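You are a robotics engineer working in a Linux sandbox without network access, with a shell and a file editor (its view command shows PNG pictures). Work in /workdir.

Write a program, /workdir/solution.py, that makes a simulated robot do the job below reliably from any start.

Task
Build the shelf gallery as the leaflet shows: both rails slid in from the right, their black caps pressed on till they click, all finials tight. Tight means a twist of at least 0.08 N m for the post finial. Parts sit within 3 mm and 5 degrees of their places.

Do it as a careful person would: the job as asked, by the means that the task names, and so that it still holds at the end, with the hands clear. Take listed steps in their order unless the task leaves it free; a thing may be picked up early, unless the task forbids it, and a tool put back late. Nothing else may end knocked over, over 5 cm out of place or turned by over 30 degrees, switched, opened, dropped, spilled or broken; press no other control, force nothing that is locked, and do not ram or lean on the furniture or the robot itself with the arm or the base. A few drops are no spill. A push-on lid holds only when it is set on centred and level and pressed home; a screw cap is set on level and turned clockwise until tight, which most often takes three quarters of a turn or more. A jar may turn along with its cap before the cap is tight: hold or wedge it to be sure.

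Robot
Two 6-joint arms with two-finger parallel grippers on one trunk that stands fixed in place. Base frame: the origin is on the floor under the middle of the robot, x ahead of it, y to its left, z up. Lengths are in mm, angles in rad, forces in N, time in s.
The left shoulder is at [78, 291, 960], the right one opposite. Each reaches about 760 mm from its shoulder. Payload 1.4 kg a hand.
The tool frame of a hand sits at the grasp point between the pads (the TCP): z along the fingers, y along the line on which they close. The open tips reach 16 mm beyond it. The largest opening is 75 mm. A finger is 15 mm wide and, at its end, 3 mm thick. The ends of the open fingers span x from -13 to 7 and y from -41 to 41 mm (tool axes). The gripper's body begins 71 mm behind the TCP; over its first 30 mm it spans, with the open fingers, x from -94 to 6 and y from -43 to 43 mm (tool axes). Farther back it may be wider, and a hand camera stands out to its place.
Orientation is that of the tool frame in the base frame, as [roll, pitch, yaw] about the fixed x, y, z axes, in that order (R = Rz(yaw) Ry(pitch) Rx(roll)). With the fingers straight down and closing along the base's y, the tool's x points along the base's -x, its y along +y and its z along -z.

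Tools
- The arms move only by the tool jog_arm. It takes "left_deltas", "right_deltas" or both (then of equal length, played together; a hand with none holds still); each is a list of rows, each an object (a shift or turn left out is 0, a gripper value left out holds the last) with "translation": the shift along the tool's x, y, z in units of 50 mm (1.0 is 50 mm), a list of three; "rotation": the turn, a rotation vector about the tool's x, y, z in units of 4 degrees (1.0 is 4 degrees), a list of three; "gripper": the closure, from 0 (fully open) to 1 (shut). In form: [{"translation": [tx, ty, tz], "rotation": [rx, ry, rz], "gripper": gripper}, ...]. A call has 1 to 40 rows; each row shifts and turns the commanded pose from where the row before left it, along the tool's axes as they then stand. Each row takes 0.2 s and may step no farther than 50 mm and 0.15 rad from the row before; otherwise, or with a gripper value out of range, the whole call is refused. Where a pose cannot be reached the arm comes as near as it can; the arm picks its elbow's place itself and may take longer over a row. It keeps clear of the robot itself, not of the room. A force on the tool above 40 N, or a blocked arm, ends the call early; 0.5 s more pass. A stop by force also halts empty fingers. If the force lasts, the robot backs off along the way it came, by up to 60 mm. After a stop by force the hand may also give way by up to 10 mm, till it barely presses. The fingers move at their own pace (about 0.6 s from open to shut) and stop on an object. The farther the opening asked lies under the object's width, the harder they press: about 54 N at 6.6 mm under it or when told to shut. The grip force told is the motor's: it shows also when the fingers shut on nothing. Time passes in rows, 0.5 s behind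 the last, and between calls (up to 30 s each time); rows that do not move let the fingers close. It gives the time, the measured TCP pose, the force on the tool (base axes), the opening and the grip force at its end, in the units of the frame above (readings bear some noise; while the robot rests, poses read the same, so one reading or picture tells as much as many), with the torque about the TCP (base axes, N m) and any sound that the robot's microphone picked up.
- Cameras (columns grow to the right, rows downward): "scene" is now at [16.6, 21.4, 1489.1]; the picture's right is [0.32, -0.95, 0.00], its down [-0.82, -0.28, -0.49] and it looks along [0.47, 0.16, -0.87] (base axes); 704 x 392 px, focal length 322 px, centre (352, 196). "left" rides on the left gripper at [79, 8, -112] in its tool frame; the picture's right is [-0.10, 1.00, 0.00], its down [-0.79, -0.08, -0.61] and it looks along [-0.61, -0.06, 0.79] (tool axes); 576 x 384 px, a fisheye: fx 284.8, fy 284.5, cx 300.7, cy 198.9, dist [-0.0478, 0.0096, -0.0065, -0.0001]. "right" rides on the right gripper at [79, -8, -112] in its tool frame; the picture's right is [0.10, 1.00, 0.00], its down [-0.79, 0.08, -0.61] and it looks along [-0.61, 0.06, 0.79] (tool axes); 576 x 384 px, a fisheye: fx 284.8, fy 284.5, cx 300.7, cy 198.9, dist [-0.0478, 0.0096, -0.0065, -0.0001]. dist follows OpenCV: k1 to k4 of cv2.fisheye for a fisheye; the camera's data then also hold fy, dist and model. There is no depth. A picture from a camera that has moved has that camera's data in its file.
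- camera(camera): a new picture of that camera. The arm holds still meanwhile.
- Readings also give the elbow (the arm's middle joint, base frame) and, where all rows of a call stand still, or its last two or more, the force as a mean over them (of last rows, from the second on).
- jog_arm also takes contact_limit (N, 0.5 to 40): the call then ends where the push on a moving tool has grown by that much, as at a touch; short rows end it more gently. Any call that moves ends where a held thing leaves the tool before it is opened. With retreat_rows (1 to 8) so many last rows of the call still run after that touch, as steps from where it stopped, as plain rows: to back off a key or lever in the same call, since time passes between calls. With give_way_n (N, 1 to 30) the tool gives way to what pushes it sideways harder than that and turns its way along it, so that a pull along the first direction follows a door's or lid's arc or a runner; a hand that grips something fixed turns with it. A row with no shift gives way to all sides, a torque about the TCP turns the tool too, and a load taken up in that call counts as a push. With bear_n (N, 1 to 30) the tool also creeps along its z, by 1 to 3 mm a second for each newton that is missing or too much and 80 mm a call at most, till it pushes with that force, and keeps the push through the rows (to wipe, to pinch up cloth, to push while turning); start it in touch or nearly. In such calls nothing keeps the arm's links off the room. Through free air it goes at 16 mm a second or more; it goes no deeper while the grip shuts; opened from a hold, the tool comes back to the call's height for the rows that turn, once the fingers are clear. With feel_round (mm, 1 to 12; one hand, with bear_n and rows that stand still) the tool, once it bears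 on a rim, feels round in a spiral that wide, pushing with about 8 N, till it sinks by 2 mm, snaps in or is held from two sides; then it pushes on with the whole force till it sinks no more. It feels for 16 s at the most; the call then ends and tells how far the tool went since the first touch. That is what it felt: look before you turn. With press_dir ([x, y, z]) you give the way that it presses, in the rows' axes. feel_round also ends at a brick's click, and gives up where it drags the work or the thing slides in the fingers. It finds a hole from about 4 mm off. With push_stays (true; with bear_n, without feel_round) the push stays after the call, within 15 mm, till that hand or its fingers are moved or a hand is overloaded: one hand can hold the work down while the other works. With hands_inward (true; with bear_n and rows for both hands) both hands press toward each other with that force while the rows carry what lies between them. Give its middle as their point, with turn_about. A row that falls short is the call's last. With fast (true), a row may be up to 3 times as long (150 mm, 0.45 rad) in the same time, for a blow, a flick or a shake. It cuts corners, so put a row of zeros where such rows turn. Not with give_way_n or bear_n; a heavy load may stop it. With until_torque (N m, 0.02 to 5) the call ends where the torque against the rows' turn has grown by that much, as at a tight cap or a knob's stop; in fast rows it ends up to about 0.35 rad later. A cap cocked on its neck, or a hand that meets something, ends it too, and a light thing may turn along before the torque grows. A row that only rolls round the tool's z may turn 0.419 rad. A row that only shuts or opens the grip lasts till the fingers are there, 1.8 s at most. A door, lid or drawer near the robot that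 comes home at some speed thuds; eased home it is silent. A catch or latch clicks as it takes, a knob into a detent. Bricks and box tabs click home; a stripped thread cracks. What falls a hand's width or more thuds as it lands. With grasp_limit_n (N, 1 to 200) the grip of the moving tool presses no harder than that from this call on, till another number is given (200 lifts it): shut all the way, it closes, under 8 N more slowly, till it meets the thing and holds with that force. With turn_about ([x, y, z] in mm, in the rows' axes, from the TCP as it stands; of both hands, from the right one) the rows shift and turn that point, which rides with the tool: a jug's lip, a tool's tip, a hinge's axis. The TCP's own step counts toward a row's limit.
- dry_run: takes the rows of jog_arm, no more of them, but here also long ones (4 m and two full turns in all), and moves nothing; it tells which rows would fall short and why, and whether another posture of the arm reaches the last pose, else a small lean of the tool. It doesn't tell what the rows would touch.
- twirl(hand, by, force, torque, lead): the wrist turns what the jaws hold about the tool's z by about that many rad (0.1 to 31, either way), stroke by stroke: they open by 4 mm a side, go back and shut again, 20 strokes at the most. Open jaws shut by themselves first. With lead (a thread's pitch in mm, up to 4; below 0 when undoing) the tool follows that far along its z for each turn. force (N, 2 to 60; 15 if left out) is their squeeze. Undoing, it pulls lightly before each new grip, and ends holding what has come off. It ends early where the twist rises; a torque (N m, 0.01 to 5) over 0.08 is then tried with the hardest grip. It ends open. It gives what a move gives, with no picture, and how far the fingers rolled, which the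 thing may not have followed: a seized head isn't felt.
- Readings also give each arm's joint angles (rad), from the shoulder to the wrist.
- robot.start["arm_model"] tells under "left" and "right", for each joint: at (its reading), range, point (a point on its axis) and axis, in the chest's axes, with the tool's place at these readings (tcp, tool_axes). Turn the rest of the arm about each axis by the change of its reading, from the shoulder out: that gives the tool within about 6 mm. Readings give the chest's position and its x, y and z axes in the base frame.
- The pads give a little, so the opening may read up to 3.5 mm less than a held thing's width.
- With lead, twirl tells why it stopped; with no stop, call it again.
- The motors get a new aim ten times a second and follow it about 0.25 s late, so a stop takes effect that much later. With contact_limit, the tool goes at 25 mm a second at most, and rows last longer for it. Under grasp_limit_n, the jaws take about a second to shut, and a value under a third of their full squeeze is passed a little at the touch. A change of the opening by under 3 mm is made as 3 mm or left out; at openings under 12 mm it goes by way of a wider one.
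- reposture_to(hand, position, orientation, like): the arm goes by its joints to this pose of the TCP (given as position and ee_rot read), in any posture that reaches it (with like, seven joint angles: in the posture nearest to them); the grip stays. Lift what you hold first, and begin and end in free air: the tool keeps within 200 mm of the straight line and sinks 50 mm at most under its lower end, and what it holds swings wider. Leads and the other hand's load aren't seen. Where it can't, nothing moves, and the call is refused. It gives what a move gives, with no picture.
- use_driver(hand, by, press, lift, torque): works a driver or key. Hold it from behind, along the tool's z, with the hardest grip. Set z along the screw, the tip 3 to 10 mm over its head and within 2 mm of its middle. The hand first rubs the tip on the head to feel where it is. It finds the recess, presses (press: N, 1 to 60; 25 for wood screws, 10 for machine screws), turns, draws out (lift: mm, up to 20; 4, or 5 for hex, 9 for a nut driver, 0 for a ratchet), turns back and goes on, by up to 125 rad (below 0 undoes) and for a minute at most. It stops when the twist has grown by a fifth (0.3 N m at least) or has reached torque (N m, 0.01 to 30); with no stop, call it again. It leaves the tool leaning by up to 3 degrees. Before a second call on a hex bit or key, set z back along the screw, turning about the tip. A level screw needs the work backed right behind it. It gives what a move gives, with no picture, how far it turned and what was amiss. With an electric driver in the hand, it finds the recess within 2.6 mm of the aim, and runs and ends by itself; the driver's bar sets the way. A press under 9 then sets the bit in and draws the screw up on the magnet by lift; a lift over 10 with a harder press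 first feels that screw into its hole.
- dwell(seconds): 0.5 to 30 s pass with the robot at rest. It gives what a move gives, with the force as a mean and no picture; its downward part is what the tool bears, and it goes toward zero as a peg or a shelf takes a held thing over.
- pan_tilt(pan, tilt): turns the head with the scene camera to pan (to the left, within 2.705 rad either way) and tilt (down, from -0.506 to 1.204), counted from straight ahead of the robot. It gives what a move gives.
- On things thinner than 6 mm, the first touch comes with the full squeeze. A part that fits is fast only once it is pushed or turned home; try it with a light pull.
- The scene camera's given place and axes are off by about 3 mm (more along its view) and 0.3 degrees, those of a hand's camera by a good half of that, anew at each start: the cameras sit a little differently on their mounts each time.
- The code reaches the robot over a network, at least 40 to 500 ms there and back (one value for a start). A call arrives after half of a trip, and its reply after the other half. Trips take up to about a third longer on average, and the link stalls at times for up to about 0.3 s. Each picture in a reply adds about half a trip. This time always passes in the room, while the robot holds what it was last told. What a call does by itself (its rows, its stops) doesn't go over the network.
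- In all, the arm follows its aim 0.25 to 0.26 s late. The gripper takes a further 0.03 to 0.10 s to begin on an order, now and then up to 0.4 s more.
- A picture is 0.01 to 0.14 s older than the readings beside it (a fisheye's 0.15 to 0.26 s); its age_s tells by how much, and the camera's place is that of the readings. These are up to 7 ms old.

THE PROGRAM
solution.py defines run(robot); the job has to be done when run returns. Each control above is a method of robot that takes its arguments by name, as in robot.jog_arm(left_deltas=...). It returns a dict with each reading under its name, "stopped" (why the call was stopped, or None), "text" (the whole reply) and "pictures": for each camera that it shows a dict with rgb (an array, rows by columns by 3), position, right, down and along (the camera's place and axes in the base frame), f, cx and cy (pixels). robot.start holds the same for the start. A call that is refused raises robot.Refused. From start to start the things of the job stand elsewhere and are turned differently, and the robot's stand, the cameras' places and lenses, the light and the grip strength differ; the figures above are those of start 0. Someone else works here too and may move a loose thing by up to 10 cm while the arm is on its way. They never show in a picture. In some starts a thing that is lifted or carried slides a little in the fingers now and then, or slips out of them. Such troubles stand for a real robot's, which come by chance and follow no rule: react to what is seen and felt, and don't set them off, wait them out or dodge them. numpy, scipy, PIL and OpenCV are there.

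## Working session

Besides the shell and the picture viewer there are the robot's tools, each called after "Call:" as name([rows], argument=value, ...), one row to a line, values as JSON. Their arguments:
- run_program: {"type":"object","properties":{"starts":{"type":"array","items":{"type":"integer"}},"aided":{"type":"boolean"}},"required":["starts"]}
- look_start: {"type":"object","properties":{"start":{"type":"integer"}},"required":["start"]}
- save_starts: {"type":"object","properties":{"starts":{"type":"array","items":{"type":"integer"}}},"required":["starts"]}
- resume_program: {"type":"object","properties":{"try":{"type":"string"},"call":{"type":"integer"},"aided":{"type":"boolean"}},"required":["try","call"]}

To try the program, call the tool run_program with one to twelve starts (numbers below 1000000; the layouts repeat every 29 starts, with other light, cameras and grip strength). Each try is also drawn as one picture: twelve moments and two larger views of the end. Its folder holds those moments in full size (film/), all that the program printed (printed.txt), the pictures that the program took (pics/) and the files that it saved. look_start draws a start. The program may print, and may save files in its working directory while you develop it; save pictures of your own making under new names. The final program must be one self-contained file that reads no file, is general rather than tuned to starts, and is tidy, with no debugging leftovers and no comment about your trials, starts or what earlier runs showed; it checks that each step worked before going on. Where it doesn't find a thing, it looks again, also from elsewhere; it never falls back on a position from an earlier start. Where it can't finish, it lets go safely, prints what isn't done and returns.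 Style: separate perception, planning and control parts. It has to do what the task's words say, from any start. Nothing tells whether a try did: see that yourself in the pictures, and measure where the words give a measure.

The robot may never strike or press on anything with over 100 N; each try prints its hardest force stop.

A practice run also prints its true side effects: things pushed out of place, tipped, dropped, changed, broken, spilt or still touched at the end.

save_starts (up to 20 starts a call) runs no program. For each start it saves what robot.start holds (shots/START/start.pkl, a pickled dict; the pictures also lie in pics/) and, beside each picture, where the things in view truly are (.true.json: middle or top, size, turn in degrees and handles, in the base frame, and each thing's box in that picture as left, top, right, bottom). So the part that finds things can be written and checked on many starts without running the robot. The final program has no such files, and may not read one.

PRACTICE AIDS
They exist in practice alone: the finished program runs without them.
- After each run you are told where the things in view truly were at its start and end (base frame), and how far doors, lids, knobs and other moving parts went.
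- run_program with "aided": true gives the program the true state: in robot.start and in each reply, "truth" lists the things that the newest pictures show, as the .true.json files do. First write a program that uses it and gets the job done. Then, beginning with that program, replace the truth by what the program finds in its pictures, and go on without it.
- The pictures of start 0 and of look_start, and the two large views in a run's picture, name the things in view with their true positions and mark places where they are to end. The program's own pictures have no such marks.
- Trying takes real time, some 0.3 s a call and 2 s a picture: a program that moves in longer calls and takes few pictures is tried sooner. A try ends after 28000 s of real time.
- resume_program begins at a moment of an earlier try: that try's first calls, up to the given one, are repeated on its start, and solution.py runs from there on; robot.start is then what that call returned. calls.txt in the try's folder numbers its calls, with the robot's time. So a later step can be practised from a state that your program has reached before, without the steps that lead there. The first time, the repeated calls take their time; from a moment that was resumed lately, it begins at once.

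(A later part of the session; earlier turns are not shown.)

```bash
cd /workdir && cat x/util.py; for s in 3 13 23 20; do echo == $s; wc -l runs/035_start$s/log.txt; grep -E "^\[[0-9]+\] (.*: |Not done|The shelf)" runs/035_start$s/log.txt | grep -v '#' | cut -c1-170 | head -50; done
```

```text
import pickle,os,sys,time,traceback,builtins
np.set_printoptions(precision=1,suppress=True,linewidth=200)
KINDS_={k.name:k for k in (BOARD,HOLDER,RAIL_REST,CAP_REST,RAIL,POST,FINIAL,CAP)}
SEATS_={s.name:s for s in POST_SEATS+RAIL_SEATS+CAP_SEATS+FINIAL_SEATS}
_R=[None]
def print(*a,**k):
    with open('log.txt','a') as f: builtins.print('[%d]'%(_R[0].n if _R[0] else 0),*a,file=f,**k)
class Counting:
    def __init__(s,robot): s.r=robot; s.start=robot.start; s.n=0; s.pics=0; s.Refused=robot.Refused; s.t=0; s.truth=[]; s.board=None; _R[0]=s
    def __getattr__(s,k):
        f=getattr(s.r,k)
        def g(**kw):
            s.n+=1; s.pics+=k=='camera'; r=f(**kw); s.t=r.get('time',s.t)
            if k=='camera' and 'truth' in r:
                s.truth=r['truth']; s.board=next((t for t in s.truth if 'board' in t['name']),s.board)
            for l in r['text'].split('\n'):
                if any(w in l for w in ('click','thud','crack','heard','sound','out of reach','leant','left the')) or (r.get('stopped') and 'stopped' in l and 'torque grew' not in l): print('   !',l[:110])
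            return r
        return g
def true_off(seat):
    s=_R[0]
    if not s.board: return ''
    B=pose(rot_z(math.radians(s.board['yaw'])),vec(*s.board['centre'])-12*UP); name={POST:'gallery post',RAIL:'gallery rail',CAP:'rail end cap',FINIAL:'post finial'}[seat.kind]
    m=apply(seat.pose,seat.kind.shape.middle); c=[(apply(inverse(B),t['centre'])-m,t) for t in s.truth if t['name']==name]
    if not c: return 'unseen'
    d,t=min(c,key=lambda e:np.linalg.norm(e[0])); return 'TRUE %s yaw %.0f tilt %s board %s'%(d,wrap(t['yaw']-s.board['yaw'],180),t.get('tilt'),s.board['centre'][:2])
def save_state(b,name):
    idx={t:k for k,t in enumerate(b.things)}
    th=[(t.kind.name,t.local,t.stance and t.stance.name,None if t.parent is None else (idx[t.parent] if t.parent in idx else t.parent.side),t.seat and t.seat.name) for t in b.things]
    pickle.dump(dict(things=th,area=b.area,cl=b.clutter.__dict__,n=b.robot.n,fast=[s.name for s in b.fast],tours=b.tours,arms={s:dict(x=a.model.x,mount=a.model.mount,aim=a.aim,bias=a.bias,tint=a.table_tint) for s,a in b.arms.items()}),open(name,'wb'))
def load_state(b,name):
    d=pickle.load(open(name,'rb')); K=KINDS_
    b.things=[Thing(K[n],T,next((s for s in K[n].stances if s.name==st),None)) for n,T,st,_,_ in d['things']]
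    for t,(_,_,_,p,seat) in zip(b.things,d['things']):
        t.seat=SEATS_.get(seat)
        if p is not None: t.parent=b.things[p] if isinstance(p,int) else b.arms[p]
        if isinstance(p,str): b.arms[p].held=t
    b.board=b.things[0]; b.area=d['area']; b.clutter=Clutter.__new__(Clutter); b.clutter.__dict__.update(d['cl'])
    b.fast={SEATS_[n] for n in d['fast']}; b.tours=d['tours']
    if hasattr(b,'robot'): b.robot.n=d.get('n',0)
    for s,a in b.arms.items():
        e=d['arms'][s]; a.model.set(e['x']); a.model.mount=e['mount']; a.model.calibrated=True; a.aim=e['aim']; a.bias=e['bias']; a.note(a.reply); a.table_tint=e['tint']
def d6(A,B):
    x=untwist(inverse(A)@B); return np.concatenate([x[:3],np.degrees(x[3:])])
def crop_(v,from_base,p,bodies,half=55,size=400,occ=()):
    c=apply(from_base,p); uv=v.lens.project(c); s=size/(2*half*285/np.linalg.norm(c))
    A=np.array([[-s,0,size/2+s*uv[0]],[0,-s,size/2+s*uv[1]]])
    im=cv2.warpAffine(np.clip(v.picture.rgb*1.2,0,255).astype('u1'),A,(size,size),flags=cv2.INTER_CUBIC)
    for k,(sh,T) in enumerate(bodies):
        if np.linalg.norm(apply(T,sh.middle)-p)>sh.radius+half*1.5: continue
        m=EdgeMatches(v.picture,sh,from_base@T,[(a,from_base@t) for j,(a,t) in enumerate(list(bodies)+list(occ)) if j!=k],2.5,2.5)
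        for q,w in zip(m.uv,m.pull(np.zeros(len(m.uv)),1.0)[1]): cv2.circle(im,tuple(np.round((A@[*q,1])*16).astype(int).tolist()),16,(0,255,255) if w>0.3 else (255,0,0),-1,cv2.LINE_AA,4)
    return im
_n=[0]
def savecrops(ims,name):
    from PIL import Image
    _n[0]+=1; Image.fromarray(np.hstack(ims)).save(f'my_{_n[0]:03d}_{name}.jpg',quality=88); return _n[0]
def instrument(robot):
    init=Survey.__init__; look=Arm.look
    def look2(s,*a,**k):
        v=look(s,*a,**k); v.index=robot.pics; return v
    Arm.look=look2
    def init2(s,views,freedoms,things,*a,**k):
        init(s,views,freedoms,things,*a,**k); who=sys._getframe(1).f_code.co_name
        if who=='try_place' or not views: return
        f=freedoms[-1]; p=freedoms[0].pivot[:3,3] if len(freedoms)>1 else f.thing.middle
        n=savecrops([crop_(v,s._from_base(j,s.fit.x),p,[(t.shape,s.pose_of(t)) for t in s.believed],occ=v.occluders) for j,v in enumerate(views)],who+'_'+f.thing.kind.name.replace(' ','_').replace("'",''))
        x=s.fit.x.reshape(-1,6)*[1,1,1,57.3,57.3,57.3]
        print(f'    #{n} {who}',views[0].model.side[0],' '.join('%s %.2f/%d %s'%(g.thing.kind.name,*s.support(g.thing),x[j]) for j,g in enumerate(freedoms)),'cams',*[np.round(np.linalg.norm(r[:3]),1) for r in x[len(freedoms):]])
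        T=list(s.believed)
        pickle.dump(dict(views=[(v.index,v.model.side,v.q,v.gap,v.picture.tint,[T_ for _,T_ in v.occluders],v.model.x,v.model.mount) for v in views],things=[(t.kind.name,s.believed[t],T.index(t.parent) if t.parent in s.believed else None) for t in T],freedoms=[(T.index(g.thing),g.spread,g.pivot) for g in freedoms],args=(a,k)),open(f'sv_{n:03d}.pkl','wb'))
    Survey.__init__=init2
    swing=Arm.swing
    def swing2(s,P,*a,**k):
        q0=s.q; swing(s,P,*a,**k); e=np.degrees(s.q-P[-1])
        if np.abs(e).max()>2.5: print('  OFF',s.side,e,'goal',np.degrees(P[-1]),s.force)
        if np.abs(e).max()>12: print(s.reply["text"][-400:])
    Arm.swing=swing2
    insp=Bench.inspect
    def insp2(s,arm,part):
        seat=part.seat
        try: out=insp(s,arm,part); print('  inspect %s %.1f'%(seat.name,out),true_off(seat)); return out
        except Astray: print('  inspect',seat.name,'NONE',true_off(seat)); raise
    Bench.inspect=insp2
    surv=Bench.survey
    def surv2(s):
        surv(s); print('SURVEY',{k.name:sum(t.kind is k for t in s.things) for k in KINDS_.values()},'board',s.board.pose[:2,3],'%.1f'%math.degrees(math.atan2(s.board.pose[1,0],s.board.pose[0,0])))
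        if not s.fast: save_state(s,'ck_%d.pkl'%robot.n)
    Bench.survey=surv2
    take=Handler.take
    def take2(s,t,arm,grasp,*a):
        print('  take',t.kind.name,t.stance and t.stance.name,t.middle,arm.side,'lean %.0f'%math.degrees(math.acos(-(t.pose@grasp)[2,2])),a); take(s,t,arm,grasp,*a)
    sd=Handler.set_down
    def sd2(s,arm,*a):
        t=arm.held; sd(s,arm,*a); print('  set down',t.kind.name,t.stance.name,t.middle)
    Handler.set_down=sd2
    Handler.take=take2
    fin=Job.finish
    def fin2(s,seat):
        if seat in _skip: _skip.discard(seat); return True
        ok=fin(s,seat); print('DONE' if ok else 'FAILED',seat.name,'t=%.0f'%robot.t,true_off(seat)); save_state(s,'ck_%d.pkl'%robot.n); return ok
    Job.finish=fin2
    rec=Job.recover
    def rec2(s,trouble,tried):
        tb=traceback.extract_tb(trouble.__traceback__); print('SETBACK in',' '.join(f.name for f in tb[1:])); rec(s,trouble,tried)
    Job.recover=rec2
_skip=set(); _run=run
def run(robot):
    robot=Counting(robot); instrument(robot)
    if robot.start.get('time',0)>1:
        init=Job.__init__; surv=Job.survey
        def init2(s,r): init(s,r); load_state(s,RESUME); _skip.update(s.fast)
        def surv2(s): Job.survey=surv
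        Job.__init__=init2; Job.survey=surv2
        gather=Job.gather; Job.gather=lambda s: None if s.fast else gather(s)
    try: _run(robot)
    except Exception: print('CRASH',traceback.format_exc())
    builtins.print(open('log.txt').read().split('\n')[-2][:200])
== 3
345 runs/035_start3/log.txt
[36] SURVEY {'board': 1, 'post holder': 1, 'rail rest': 1, 'cap rest': 1, 'rail': 2, 'post': 5, 'finial': 5, 'cap': 2} board [497.4  88.4] 107.5
[104] post 2: the post did not go into its socket
[140] post 2: the post did not go into its socket
[227] SURVEY {'board': 1, 'post holder': 1, 'rail rest': 1, 'cap rest': 1, 'rail': 2, 'post': 5, 'finial': 5, 'cap': 2} board [497.4  88.6] 107.5
[486]    ! heard: snap
[627]    ! heard: snap
[1107]    ! stopped in row 5 (right hand): the held thing left the tool; the commanded pose is now the measured one
[1109] finial 3: the finial slipped out of the fingers
[1187] SURVEY {'board': 1, 'post holder': 1, 'rail rest': 1, 'cap rest': 1, 'rail': 2, 'post': 5, 'finial': 5, 'cap': 2} board [498.5  87.4] 107.3
[1546] finial 4: the finial 4 is not to be seen in its place
[1621] SURVEY {'board': 1, 'post holder': 1, 'rail rest': 1, 'cap rest': 1, 'rail': 2, 'post': 5, 'finial': 5, 'cap': 2} board [498.6  88.8] 107.4
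[1667]    ! stopped in row 22 (right hand): the held thing left the tool; the commanded pose is now the measured one
[1669] finial 5: the finial slipped out of the fingers
[1747] SURVEY {'board': 1, 'post holder': 1, 'rail rest': 1, 'cap rest': 1, 'rail': 2, 'post': 5, 'finial': 5, 'cap': 2} board [497.4  88.8] 107.3
[1947] rails: the upper rail is not to be seen in its place
[2025] SURVEY {'board': 1, 'post holder': 1, 'rail rest': 1, 'cap rest': 1, 'rail': 2, 'post': 5, 'finial': 5, 'cap': 2} board [498.1  87.9] 107.3
[2033] rails: the upper rail is not to be seen in its place
[2111] SURVEY {'board': 1, 'post holder': 1, 'rail rest': 1, 'cap rest': 1, 'rail': 2, 'post': 5, 'finial': 5, 'cap': 2} board [497.6  88. ] 107.3
[2119] rails: the upper rail is not to be seen in its place
[2197] SURVEY {'board': 1, 'post holder': 1, 'rail rest': 1, 'cap rest': 1, 'rail': 2, 'post': 5, 'finial': 5, 'cap': 2} board [498.2  87.5] 107.2
[2205] rails: the upper rail is not to be seen in its place
[2283] SURVEY {'board': 1, 'post holder': 1, 'rail rest': 1, 'cap rest': 1, 'rail': 2, 'post': 5, 'finial': 5, 'cap': 2} board [497.4  87.8] 107.2
[2291] rails: the upper rail is not to be seen in its place
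[2369] SURVEY {'board': 1, 'post holder': 1, 'rail rest': 1, 'cap rest': 1, 'rail': 2, 'post': 5, 'finial': 5, 'cap': 2} board [498.7  87.5] 107.1
[2377] rails: the upper rail is not to be seen in its place
[2387] Not done: lower rail, upper rail
== 13
241 runs/035_start13/log.txt
[36] SURVEY {'board': 1, 'post holder': 1, 'rail rest': 1, 'cap rest': 1, 'rail': 2, 'post': 5, 'finial': 5, 'cap': 2} board [562.2 149.5] -91.1
[150] SURVEY {'board': 1, 'post holder': 1, 'rail rest': 1, 'cap rest': 1, 'rail': 2, 'post': 5, 'finial': 5, 'cap': 2} board [562.1 150.4] -90.9
[436]    ! heard: snap
[546]    ! heard: snap
[1137] finial 2: the finial is not where it was
[1215] SURVEY {'board': 1, 'post holder': 1, 'rail rest': 1, 'cap rest': 1, 'rail': 2, 'post': 5, 'finial': 5, 'cap': 2} board [561.8 149.8] -91.1
[1625] The shelf gallery is built.
== 23
287 runs/035_start23/log.txt
[36] SURVEY {'board': 1, 'post holder': 1, 'rail rest': 1, 'cap rest': 1, 'rail': 2, 'post': 5, 'finial': 5, 'cap': 2} board [662.6  78.7] -105.4
[130] SURVEY {'board': 1, 'post holder': 1, 'rail rest': 1, 'cap rest': 1, 'rail': 2, 'post': 5, 'finial': 5, 'cap': 2} board [662.   77.9] -105.4
[464] cap of the lower rail: the cap did not snap on
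[502]    ! heard: snap
[618]    ! heard: snap
[896] finial 1: the finial 1 is not to be seen in its place
[971] SURVEY {'board': 1, 'post holder': 1, 'rail rest': 1, 'cap rest': 1, 'rail': 2, 'post': 5, 'finial': 5, 'cap': 2} board [662.5  81.3] -105.8
[1461]    ! stopped in row 37 (right hand): the held thing left the tool; the commanded pose is now the measured one
[1463] finial 4: the finial slipped out of the fingers
[1541] SURVEY {'board': 1, 'post holder': 1, 'rail rest': 1, 'cap rest': 1, 'rail': 2, 'post': 5, 'finial': 5, 'cap': 2} board [662.5  79.9] -105.8
[2054] The shelf gallery is built.
== 20
239 runs/035_start20/log.txt
[36] SURVEY {'board': 1, 'post holder': 1, 'rail rest': 1, 'cap rest': 1, 'rail': 2, 'post': 5, 'finial': 5, 'cap': 2} board [546.7 140.6] -87.7
[132] SURVEY {'board': 1, 'post holder': 1, 'rail rest': 1, 'cap rest': 1, 'rail': 2, 'post': 5, 'finial': 5, 'cap': 2} board [547.4 141.3] -87.6
[429]    ! heard: snap
[541]    ! heard: snap
[758] finial 5: the finial 5 is not to be seen in its place
[836] SURVEY {'board': 1, 'post holder': 1, 'rail rest': 1, 'cap rest': 1, 'rail': 2, 'post': 5, 'finial': 5, 'cap': 2} board [546.6 141.3] -87.6
[1654] The shelf gallery is built.
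```

```bash
cd /workdir && cp -r src src_bak3 && cat src/edges.py src/scene.py
```

```text
# ----------------------------------------------------------------------------
# Perception: colour channels of a picture, and fitting shapes to its edges
# ----------------------------------------------------------------------------
def ramp(x, zero_at, one_at):
    return np.clip((x - zero_at) / (one_at - zero_at), 0, 1)


def closed(image, size):
    """The image with dips narrower than `size` pixels filled."""
    return cv2.morphologyEx(image, cv2.MORPH_CLOSE, np.ones((size, size), np.uint8))


class Picture:
    """A picture with one channel per material that is high on that material and low around it."""

    def __init__(self, raw, table_tint=None):
        self.lens = Lens(raw)
        self.rgb = raw["rgb"].astype(np.float32)
        smooth = cv2.GaussianBlur(self.rgb, (0, 0), 0.6)
        log = np.log(smooth + 6)
        red, yellow = log[..., 0] - log[..., 1], log[..., 1] - log[..., 2]
        self.light = np.log(smooth.mean(2) + 6)
        self.tint, self.table_share = self._table_tint(red, yellow, self.light)
        if table_tint is not None and self.table_share < 0.08:
            self.tint = table_tint
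        self.red, self.yellow = red - float(self.tint[0]), yellow - float(self.tint[1])
        self.brass = np.maximum(ramp(self.yellow - 2 * self.red, -0.25, -0.17) * ramp(self.yellow, 0.1, 0.25),
                                ramp(self.yellow, 0.5, 0.6))
        self.glare = ramp(smooth[..., 0], 200, 245) * ramp(smooth[..., 1], 170, 220) * closed(self.brass, 21)
        v, u = np.indices(red.shape)
        self.rim = (np.hypot(u - self.lens.centre[0], v - self.lens.centre[1]) > 0.99 * self.lens.f[0]).astype(np.uint8)
        self.blocked = self.rim.astype(np.float32)
        self.likeness = {}

    @staticmethod
    def _table_tint(red, yellow, light):
        """Log chroma of the blue-green table top: the least red of the picture's large areas."""
        lit = light[::3, ::3] > math.log(45)
        u, v = (cv2.blur(c, (3, 3))[::3, ::3][lit] for c in (red, yellow))
        if len(u) < 100:
            return vec(-0.13, 0.03), 0.0
        near = np.abs(u - np.percentile(u, 4)) < 0.04
        tint = vec(np.median(u[near]), np.median(v[near]))
        return tint, near.sum() / lit.size * (tint[0] < 0)

    def looks_like(self, material):
        """Per pixel, from 0 to 1."""
        if material not in self.likeness:
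            self.likeness[material] = self._likeness(material)
        return self.likeness[material]

    def _likeness(self, material):
        red, yellow = self.red, self.yellow
        if material == "brass":
            return np.maximum(self.brass, self.glare)
        if material == "wood":
            return ramp(red, 0.14, 0.22) * ramp(yellow - red, -0.14, -0.08) * ramp(yellow - 2 * red, -0.12, -0.2)
        if material == "board":
            return ramp(red - yellow, 0.09, 0.16) * ramp(red, 0.13, 0.2)
        if material == "table":
            return ramp(red, 0.085, 0.05) * ramp(yellow, 0.12, 0.07)
        dark = ramp(closed(self.light, 45) - self.light, 0.25, 0.55)
        return closed(dark * ramp(red, 0.02, 0.06) * ramp(red + yellow, 0.65, 0.45), 7)

    def channel(self, material):
        if material == "brass":
            return np.maximum(np.minimum(self.yellow, 0.9), 0.7 * self.glare) / 0.25
        if material == "board":
            return np.minimum(self.red, 0.3) / 0.1
        if material == "wood":
            return np.minimum(self.red + self.yellow, 0.8) / 0.3
        return -self.light / 0.35


def read_along(image, uv):
    return cv2.remap(image, uv[..., 0].astype(np.float32), uv[..., 1].astype(np.float32), cv2.INTER_LINEAR,
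                     borderMode=cv2.BORDER_REPLICATE)


class EdgeMatches:
    """Samples on a shape's visible edges, each with the picture's edges found along its normal."""

    CANDIDATES = 4

    def __init__(self, picture, shape, T, others, reach, spacing=4.0, creases=True):
        lens = self.lens = picture.lens
        eye = -T[:3, :3].T @ T[:3, 3]
        points, tangents, inward, kinds, weights = shape.edge_samples(eye, spacing / lens.f[0])
        rays = apply(T, points)
        uv = lens.project(rays)
        along = lens.project(rays + 0.2 * tangents @ T[:3, :3].T) - uv
        along /= np.maximum(np.linalg.norm(along, axis=1, keepdims=True), 1e-9)
        normals = along[:, ::-1] * vec(1, -1)
        inward /= np.linalg.norm(inward, axis=1, keepdims=True)
        normals[np.einsum("ij,ij->i", lens.project(rays + 0.2 * inward @ T[:3, :3].T) - uv, normals) > 0] *= -1
        keep = (rays[:, 2] > 5) & (uv > 3).all(1) & (uv < vec(lens.width - 4, lens.height - 4)).all(1)
        if keep.any():
            keep &= read_along(picture.blocked, uv[:, None])[:, 0] < 0.01
        index = np.flatnonzero(keep)
        index = index[shape.entry(eye, points[index] - eye, -0.15) > 0.999]
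        index = index[first_hit(others, rays[index], 0.3)[0] > 0.99]
        kin = [(shape, T)] + [body for body in others if body[0].material == shape.material]
        backed = first_hit(kin, lens.rays(uv[index] + 2.0 * normals[index]))[1] >= 0
        self.points, self.uv, self.normals, self.weights = points[index], uv[index], normals[index], weights[index]
        self.kinds = np.where(backed & (kinds[index] == OUTLINE), CREASE, kinds[index])
        self.weights = self.weights * vec(1.0, 0.35 * creases, 1.0, 0.5)[self.kinds]
        self.offsets = np.zeros((len(index), self.CANDIDATES))
        self.scores = np.zeros((len(index), self.CANDIDATES))
        if len(index):
            self._search(picture, shape.material, reach)

    def _search(self, picture, material, reach):
        steps = np.arange(-reach - 3, reach + 3.01, 0.5)
        line = self.uv[:, None] + steps[None, :, None] * self.normals[:, None]
        side = self.normals[:, None, ::-1] * vec(1, -1)

        def profile(image):
            return (read_along(image, line - side) + read_along(image, line) + read_along(image, line + side)) / 3

        def drop(values):
            return (values[:, 0:-12] + values[:, 2:-10] - values[:, 10:-2] - values[:, 12:]) / 2

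        rgb = profile(picture.rgb)
        slope = np.linalg.norm(rgb[:, 7:-3] - rgb[:, 3:-7], axis=2)
        left, here, right = slope[:, :-2], slope[:, 1:-1], slope[:, 2:]
        level = (rgb[:, 2:-10] + rgb[:, 10:-2]).mean(2) / 2
        strength = np.clip(here / (4 + 0.3 * level) - 0.25, 0, 1)
        score = strength.copy()
        outline, dark = self.kinds == OUTLINE, self.kinds == DARK_MARK
        score[outline] = (np.clip(drop(profile(picture.channel(material))) - 0.15, 0, 1) * np.sqrt(strength))[outline]
        score[dark] = np.clip(-drop(profile(picture.light)) / 0.6 - 0.2, 0, 1)[dark]
        score *= (here >= left) & (here > right) & (read_along(picture.blocked, line)[:, 6:-6] < 0.01)
        best = np.argsort(-score, axis=1)[:, :self.CANDIDATES]
        rows = np.arange(len(score))[:, None]
        bend = np.minimum(left + right - 2 * here, -1e-6)
        shift = np.clip(0.5 * (left - right) / bend, -0.5, 0.5)
        self.offsets = steps[6:-6][best] + 0.5 * shift[rows, best]
        self.scores = score[rows, best]

    def moved(self, T):
        """How far (px) each sample has moved along its normal with the shape at pose T."""
        return np.einsum("ij,ij->i", self.lens.project(apply(T, self.points)) - self.uv, self.normals)

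    def pull(self, moved, sigma):
        """Offset that each sample is drawn to, and the support (0 to 1) that it has there."""
        like = self.scores * np.exp(-0.5 * ((self.offsets - moved[:, None]) / sigma) ** 2)
        sharp = like ** 2
        return (sharp * self.offsets).sum(1) / (sharp.sum(1) + 1e-12), like.max(1, initial=0)


class Sighting:
    """A shape in a picture. For the fit's parameters, `place` gives its pose in camera axes and `others`
    the bodies that may hide it."""

    def __init__(self, picture, shape, place, others=lambda x: [], creases=True):
        self.picture, self.shape, self.place, self.others, self.creases = picture, shape, place, others, creases


class Fit:
    """Parameters (zero-mean, with prior covariance) that lay the sightings' edges on the pictures'."""

    EDGE_NOISE = 1.2

    def __init__(self, sightings, prior, start=None, reaches=(8, 4, 2.5), spacing=4.0):
        prior = np.asarray(prior, float)
        prior = np.diag(prior ** 2) if prior.ndim == 1 else prior
        self.prior_info = np.linalg.inv(prior)
        self.steps = np.minimum(np.sqrt(np.diag(prior)) * 1e-3, 1e-3)
        self.x = np.zeros(len(prior)) if start is None else np.array(start, float)
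        self.sightings = sightings
        for reach in reaches:
            self.matches = [EdgeMatches(s.picture, s.shape, s.place(self.x), s.others(self.x), reach, spacing, s.creases)
                            for s in sightings]
            self._settle([max(reach * k, 0.8) for k in (0.7, 0.5, 0.35, 0.25, 0.25)])
        self.support, self.extent = [], []
        for s, m in zip(sightings, self.matches):
            self.support.append(m.pull(m.moved(s.place(self.x)), 1.0)[1] @ m.weights)
            self.extent.append(m.weights.sum())
        self.share = sum(self.support) / max(sum(self.extent), 1e-6)
        self.covariance = np.linalg.inv(self.info + self.prior_info)
        self.surprise = self.x @ self.prior_info @ self.x

    def _settle(self, sigmas):
        origin = self.x.copy()
        moved, slopes = [], []
        for s, m in zip(self.sightings, self.matches):
            T = s.place(origin)
            moved.append(m.moved(T))
            slope = np.zeros((len(m.points), len(origin)))
            for k, h in enumerate(self.steps):
                nudged = origin.copy()
                nudged[k] += h
                N = s.place(nudged)
                if not np.array_equal(N, T):
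                    slope[:, k] = (m.moved(N) - moved[-1]) / h
            slopes.append(slope)
        for sigma in sigmas:
            self.info, gradient = np.zeros_like(self.prior_info), -self.prior_info @ self.x
            for m, base, slope in zip(self.matches, moved, slopes):
                now = base + slope @ (self.x - origin)
                target, support = m.pull(now, sigma)
                w = m.weights * support / (support + 0.25) / max(self.EDGE_NOISE, sigma) ** 2
                self.info += (slope * w[:, None]).T @ slope
                gradient += slope.T @ (w * (target - now))
            self.x = self.x + np.linalg.solve(self.info + self.prior_info, gradient)


# ----------------------------------------------------------------------------
# Perception: the things on the table, and refining their poses from views
# ----------------------------------------------------------------------------
SURE, LIKELY = 0.62, 0.45


class Stance:
    """A way in which a part rests. Cut at `level` over the ground it shows a length by width footprint;
    `poses` are those that the part may have with that footprint on the origin and along x."""

    def __init__(self, name, level, footprint, poses, on_table=False):
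        self.name, self.level, self.footprint, self.poses, self.on_table = name, level, footprint, poses, on_table


def upright(*turns):
    return [pose(rot_z(math.radians(a))) for a in turns]


def lying(middle, height, droop, turns=(0, 180), spins=(0,)):
    """Poses on the side, with the point `middle` of the axis at `height` and the far end `droop` degrees down."""
    axes = [rot_z(math.radians(a)) @ rot_y(math.radians(90 + droop)) @ rot_z(math.radians(b))
            for a in turns for b in spins]
    return [pose(R, UP * height - R[:, 2] * middle) for R in axes]


class Kind:
    """`top` is the height of the face on which parts may rest, for kinds that have one."""

    def __init__(self, name, shape, count, stances, top=None):
        self.name, self.shape, self.count, self.stances, self.top = name, shape, count, stances, top


BOARD = Kind("board", BOARD_SHAPE, 1, [Stance("flat", 22, (400, 140), upright(0, 180), True)], BOARD_TOP)
HOLDER = Kind("post holder", HOLDER_SHAPE, 1, [Stance("flat", 22, (130, 110), upright(0, 90), True)], 24.0)
RAIL_REST = Kind("rail rest", RAIL_REST_SHAPE, 1, [Stance("flat", 8, (220, 90), upright(0), True)], 6.0)
CAP_REST = Kind("cap rest", CAP_REST_SHAPE, 1, [Stance("flat", 8, (90, 40), upright(0), True)], 8.4)
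RAIL = Kind("rail", RAIL_SHAPE, 2, [Stance("racked", 20, (360, 8), lying(RAIL_LENGTH / 2, 20, 0), True),
                                    Stance("lying", 6, (360, 8), lying(RAIL_LENGTH / 2, 6, 0.6))])
POST = Kind("post", POST_SHAPE, 5, [Stance("upright", 60, (20, 20), upright(0, 30, 60, 90, 120, 150)),
                                    Stance("lying", 12, (88, 20), lying(46, 10.6, 2.9, spins=(0, 90)))])
FINIAL = Kind("finial", FINIAL_SHAPE, 5, [Stance("lying", 10, (32, 20), lying(16, 10, 5.5, range(0, 360, 45))),
                                          Stance("upright", 12, (22, 22), upright(0))])
CAP = Kind("cap", CAP_SHAPE, 2, [Stance("lying", 8, (24, 15), lying(12, 7.6, 0, range(0, 360, 45))),
                                 Stance("upright", 12, (16, 16), upright(0))])
HEAD = Kind("rail's head", HEAD_SHAPE, 2, [])


class Thing:
    """A part or fixture. It rests in a stance, or rides with its `parent`: the board, or an arm.
    `seat` is the place on the board in which it sits, or into which it is going."""

    def __init__(self, kind, T, stance=None):
        self.kind, self.shape, self.stance = kind, kind.shape, stance
        self.parent, self.local, self.seat = None, T, None

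    @property
    def pose(self):
        return self.local if self.parent is None else self.parent.pose @ self.local

    @pose.setter
    def pose(self, T):
        self.local = T if self.parent is None else inverse(self.parent.pose) @ T

    @property
    def middle(self):
        return apply(self.pose, self.shape.middle)

    def attach(self, parent):
        T = self.pose
        self.parent = parent
        self.pose = T


class Freedom:
    """How far a thing may be from its believed pose: spreads of shift (mm) and turn (degrees) in a pivot frame."""

    def __init__(self, thing, shift, turn, pivot=None):
        self.thing, self.spread = thing, np.concatenate([shift, np.radians(turn)])
        self.pivot = pose(p=thing.middle) if pivot is None else pivot


class Survey:
    """The poses of some things that fit a few views best. `commit` takes them over."""

    CAMERA_SPREAD = vec(0.7, 0.7, 0.7, 0.003, 0.003, 0.003)

    def __init__(self, views, freedoms, things, reaches=(8, 4, 2.5), spacing=4.0):
        self.views, self.freedoms = views, freedoms
        self.believed = {thing: thing.pose for thing in list(things) + [f.thing for f in freedoms]}
        self.slots = {f.thing: k for k, f in enumerate(freedoms)}
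        self.moving = [t for t in self.believed if t in self.slots or t.parent in self.slots]
        self.pairs = [(k, thing) for k, view in enumerate(views) for thing in self.moving if view.may_show(thing)]
        sightings = [Sighting(views[k].picture, thing.shape, lambda x, k=k, t=thing: self._seen(k, t, x),
                              lambda x, k=k, t=thing: self._others(k, t, x)) for k, thing in self.pairs]
        cameras = [self.CAMERA_SPREAD * (1 if view.model is views[0].model else 3) for view in views[1:]]
        prior = np.concatenate([f.spread for f in freedoms] + cameras)
        self.fit = Fit(sightings, prior, reaches=reaches, spacing=spacing)

    def pose_of(self, thing, x=None):
        x = self.fit.x if x is None else x
        T = self.believed[thing]
        for mover in (thing, thing.parent):
            if mover in self.slots:
                k = self.slots[mover]
                pivot = self.freedoms[k].pivot
                T = pivot @ twist(x[6 * k:6 * k + 6]) @ inverse(pivot) @ T
        return T

    def _from_base(self, k, x):
        at = 6 * (len(self.freedoms) + k - 1)
        return self.views[k].from_base if k == 0 else twist(x[at:at + 6]) @ self.views[k].from_base

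    def _seen(self, k, thing, x):
        return self._from_base(k, x) @ self.pose_of(thing, x)

    def _others(self, k, thing, x):
        from_base = self._from_base(k, x)
        bodies = [(t.shape, self.pose_of(t, x)) for t in self.believed if t is not thing] + self.views[k].occluders
        return [(shape, from_base @ T) for shape, T in bodies]

    def support(self, thing):
        """The share of the thing's visible edges that the pictures bear out, and how many samples they make."""
        rows = [(s, e) for (_, t), s, e in zip(self.pairs, self.fit.support, self.fit.extent) if t is thing]
        support, extent = np.sum(rows, axis=0) if rows else (0.0, 0.0)
        return support / max(extent, 1e-6), extent

    def filling(self, thing):
        """The share of the thing's visible area that has its material's colour."""
        total, count = 0.0, 1e-6
        for k, view in enumerate(self.views):
            if (k, thing) in self.pairs:
                v, u = np.nonzero(silhouette(view.lens, [(thing.shape, self._seen(k, thing, self.fit.x))]))
                every = slice(None, None, len(u) // 400 + 1)
                uv = np.column_stack([u, v])[every][view.picture.blocked[v, u][every] == 0]
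                bodies = [(thing.shape, self._seen(k, thing, self.fit.x))] + self._others(k, thing, self.fit.x)
                uv = uv[first_hit(bodies, view.lens.rays(uv))[1] == 0]
                total += view.picture.looks_like(thing.shape.material)[uv[:, 1], uv[:, 0]].sum()
                count += len(uv)
        return total / count

    def confirms(self, thing, share=0.5, extent=12):
        found, length = self.support(thing)
        return found > share and length > extent

    def commit(self):
        poses = {thing: self.pose_of(thing) for thing in self.moving}
        for thing in sorted(poses, key=lambda t: t.parent is not None):
            thing.pose = poses[thing]


class Seat:
    """A part's place in the board's frame. The part comes out of it along `way`."""

    def __init__(self, name, kind, T):
        self.name, self.kind, self.pose = name, kind, T
        self.way = T[:3, 2] * (-1 if kind is RAIL else 1)

    def at(self, out, spin=0.0):
        return shifted(self.pose, out * self.way) @ pose(rot_z(spin))

    def out(self, local):
        return (local - self.pose)[:3, 3] @ self.way


POST_SEATS = [Seat("post %d" % (k + 1), POST, pose(p=socket - UP * TENON)) for k, socket in enumerate(SOCKETS)]
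FINIAL_SEATS = [Seat("finial %d" % (k + 1), FINIAL, seat.at(POST_TOP)) for k, seat in enumerate(POST_SEATS)]
RAIL_SEATS = [Seat(name + " rail", RAIL, pose(rot_y(-math.pi / 2), SOCKETS[-1] + vec(POST_WIDTH / 2 + RAIL_HEAD, 0, z - TENON)))
              for name, z in zip(("lower", "upper"), POST_HOLES)]
CAP_SEATS = [Seat("cap of the " + seat.name, CAP, seat.at(CAP_DEPTH - RAIL_LENGTH)) for seat in RAIL_SEATS]


def board_about(board, point):
    return Freedom(board, (3, 3, 2), (0.25, 0.25, 0.4), pose(p=point))


def sight_in_seat(views, things, part, outs):
    """How far a part stands out of its seat, searched for from each of `outs`; None if it isn't there."""
    board, seat, found = part.parent, part.seat, [(LIKELY, None)]
    for out in outs:
        probe = Thing(HEAD if part.kind is RAIL else part.kind, seat.at(out))
        probe.parent = board
        freedoms = [board_about(board, probe.middle), Freedom(probe, (0.8, 0.8, 4), (0.7, 0.7, 2.5), probe.pose)]
        survey = Survey(views, freedoms, [t for t in things if t is not part], (10, 6, 3.5, 2.5))
        share, extent = survey.support(probe)
        if extent > 6 and survey.confirms(board):
            merit = share * min(survey.filling(probe) / 0.6, 1.0)
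            found.append((merit, seat.out(inverse(survey.pose_of(board)) @ survey.pose_of(probe))))
    return max(found, key=lambda entry: entry[0])[1]


# ----------------------------------------------------------------------------
# Perception: finding things in overhead maps made from several views
# ----------------------------------------------------------------------------
class Overhead:
    """A grid over the table on which the views vote for materials."""

    def __init__(self, views, low, high, cell):
        self.views, self.cell = views, cell
        self.xy = np.stack(np.meshgrid(*[np.arange(a, b, cell) for a, b in zip(low, high)], indexing="ij"), -1)

    def votes(self, material, z, explained=()):
        """From -1 to 1 per cell, for its point at height z; things in `explained` don't count."""
        points = np.dstack([self.xy, np.broadcast_to(z, self.xy.shape[:2])]).astype(np.float32)
        total, weight = 0.0, 0.02
        for view in self.views:
            clear = 1 - np.maximum(view.picture.blocked, view.mask_of(explained, view.from_base, 2))
            clear[[0, -1]], clear[:, [0, -1]] = 0, 0
            seen = apply(view.from_base.astype(np.float32), points)
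            uv = view.lens.project(seen)
            w = read_along(clear, uv) * (seen[..., 2] > 0) * (300 / np.linalg.norm(seen, axis=-1).clip(200)) ** 2
            total = total + w * (2 * read_along(view.picture.looks_like(material), uv) - 1)
            weight = weight + w
        return (total / weight).astype(np.float32)

    def places(self, votes, length, width, most):
        """The best few (score, x, y, turn) for a footprint with the material inside and not around it."""
        rim = max(8.0, 0.12 * width)
        half = int((math.hypot(length, width) / 2 + rim) / self.cell) + 2
        x, y = np.indices((2 * half + 1,) * 2) * self.cell - half * self.cell
        best, best_turn = np.full(votes.shape, -1.0), np.zeros(votes.shape)
        count = 1 if length == width else int(np.clip(math.pi * length / min(width, 40), 8, 120))
        for turn in np.arange(count) * math.pi / count:
            u, v = x * math.cos(turn) + y * math.sin(turn), y * math.cos(turn) - x * math.sin(turn)
            out = np.maximum(np.abs(u) - length / 2, np.abs(v) - width / 2)
            inside, around = ramp(out, 0, -self.cell), (out > 2) & (out < rim + 2)
            kernel = (0.6 * inside / inside.sum() - 0.4 * around / around.sum()).astype(np.float32)
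            score = cv2.filter2D(votes, -1, kernel, borderType=cv2.BORDER_CONSTANT)
            best_turn[score > best], best = turn, np.maximum(best, score)
        found = []
        while len(found) < most and best.max() > 0.2:
            at = np.unravel_index(best.argmax(), best.shape)
            found.append((best[at], *self.xy[at], best_turn[at]))
            local = (self.xy - self.xy[at]) @ rot_z(best_turn[at])[:2, :2]
            best[(np.abs(local) < vec(length, width) * 0.7 + 4).all(-1)] = -1
        return found


def ground_height(things, xy):
    """Height of what lies under the points: the table, or the top of a fixture."""
    z = np.full(np.shape(xy)[:-1], TABLE_Z)
    for thing in things:
        if thing.kind.top is not None:
            local = (xy - thing.pose[:2, 3]) @ thing.pose[:2, :2]
            z[(np.abs(local) < thing.shape.corners.max(0)[:2]).all(-1)] = TABLE_Z + thing.kind.top
    return z


def best_views(views, thing, count):
    """The views that show most of a thing, each from a different direction."""
    corners = apply(thing.pose, thing.shape.corners[::max(len(thing.shape.corners) // 16, 1)])
    worth = np.array([view.shows(corners).mean() / np.linalg.norm(view.camera[:3, 3] - thing.middle) for view in views])
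    sights = np.array([unit(view.camera[:3, 3] - thing.middle) for view in views])
    chosen = []
    while len(chosen) < count and worth.max() > 0:
        k = worth.argmax()
        chosen.append(views[k])
        worth = worth * (1 - 0.5 * ramp(sights @ sights[k], 0.8, 1.0))
        worth[k] = 0
    return chosen


def try_place(views, things, kind, stance, place, slack):
    """The best-fitting thing of a kind at a place on the table, as a list of at most one (merit, thing)."""
    _, x, y, turn = place
    z = TABLE_Z if stance.on_table else float(ground_height(things, vec(x, y)))
    swing = min(20.0, 600 * slack / stance.footprint[0])
    tilt = 0.3 if kind.top else 1.5
    best = None
    for local in stance.poses:
        thing = Thing(kind, pose(rot_z(turn), vec(x, y, z)) @ local, stance)
        chosen = best_views(views, thing, 4)
        if chosen:
            freedom = Freedom(thing, (5 * slack, 5 * slack, 1.5 * slack), (tilt * slack, tilt * slack, swing))
            survey = Survey(chosen, [freedom], things, (10 * slack, 6, 3.5, 2.5), 5.0)
            share, extent = survey.support(thing)
            if extent > 12 and (best is None or share > best[0]):
                best = share, thing, survey
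    if best is None:
        return []
    share, thing, survey = best
    survey.commit()
    return [(share * min(survey.filling(thing) / 0.6, 1.0), thing)]


def find(views, things, kind, wanted, area, slack=1.0):
    """Up to `wanted` things of a kind that the views show in an area (two corners), besides the known `things`."""
    overhead = Overhead(views, *area, 2.0 if kind.top is None else 4.0)
    material, tried = kind.shape.material, []
    ground = ground_height(things, overhead.xy)

    def best(least):
        chosen = []
        for merit, thing in sorted(tried, key=lambda entry: -entry[0]):
            if merit > least and not any(overlap(thing, other) for other in list(things) + chosen):
                chosen.append(thing)
        return chosen[:wanted]

    for stance in kind.stances:
        explained = [(t.shape, t.pose) for t in list(things) + best(SURE) if t.shape.material == material]
        votes = overhead.votes(material, stance.level + (TABLE_Z if stance.on_table else ground), explained)
        for place in overhead.places(votes, *stance.footprint, wanted - len(best(SURE)) + 3):
            tried += try_place(views, list(things) + best(SURE), kind, stance, place, slack)
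            if len(best(SURE)) == wanted:
                return best(SURE)
    return best(LIKELY)


def board_guesses(views):
    """Rough poses of the board, either way round, from views of arms that aren't calibrated yet."""
    overhead = Overhead(views, (150, -500), (950, 700), 4.0)
    places = overhead.places(overhead.votes("board", TABLE_Z + BOARD_TOP), *BOARD.stances[0].footprint, 1)
    return [pose(rot_z(turn), vec(x, y, TABLE_Z)) @ local for _, x, y, turn in places for local in BOARD.stances[0].poses]


def refind_board(views, things, board):
    """Follows the board, with what is fitted to it, to where the views show it. Returns whether they do."""
    was, found = board.pose, []
    moved = [T for T in board_guesses(views) if T[:3, 0] @ was[:3, 0] > 0]
    for board.pose in [was] + moved:
        survey = Survey(best_views(views, board, 6), [Freedom(board, (10, 10, 1), (0.1, 0.1, 3))], things, (20, 10, 5, 2.5), 6.0)
        found.append((survey.support(board)[0], survey.pose_of(board)))
    share, T = max(found, key=lambda entry: entry[0])
    board.pose = pose(rot_z(math.atan2(T[1, 0], T[0, 0])), vec(T[0, 3], T[1, 3], TABLE_Z)) if share > LIKELY else was
    return share > LIKELY


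def table_area(views):
    """Two corners of the table top: the largest patch of its colour."""
    overhead = Overhead(views, (100, -800), (1100, 1000), 8.0)
    votes = cv2.blur(overhead.votes("table", TABLE_Z), (3, 3))
    _, labels, stats, _ = cv2.connectedComponentsWithStats((votes > -0.2).astype(np.uint8) & (votes != 0))
    xy = overhead.xy[labels == 1 + stats[1:, cv2.CC_STAT_AREA].argmax()]
    return np.percentile(xy, 0.5, axis=0) - 15, np.percentile(xy, 99.5, axis=0) + 15


def overlap(a, b):
    """Whether two things claim the same room."""
    return min(b.shape.distance(apply(inverse(b.pose), a.middle)), a.shape.distance(apply(inverse(a.pose), b.middle))) < 1.0


class Clutter:
    """Height map of what stands on the table besides the kit. The leaflet leans away from the robot."""

    CELL, SLOPE, HIGHEST = 6.0, 1.4, 270.0

    def __init__(self, views, things, area):
        self.low = area[0] + 45
        overhead = Overhead(views, self.low, area[1] - 45, self.CELL)
        foreign = overhead.votes("table", TABLE_Z, [(t.shape, t.pose) for t in things]) < -0.6
        foreign = cv2.morphologyEx(foreign.astype(np.uint8), cv2.MORPH_OPEN, np.ones((9, 9), np.uint8))
        foreign[-1] = 1
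        behind = np.maximum.accumulate(cv2.dilate(foreign, np.ones((5, 5), np.uint8)), axis=0)
        self.heights = TABLE_Z + np.minimum(np.cumsum(behind, axis=0) * self.CELL * self.SLOPE, self.HIGHEST)

    def height(self, xy):
        cell = np.clip(((xy - self.low) / self.CELL).round().astype(int), 0, np.array(self.heights.shape) - 1)
        return self.heights[cell[..., 0], cell[..., 1]]
```

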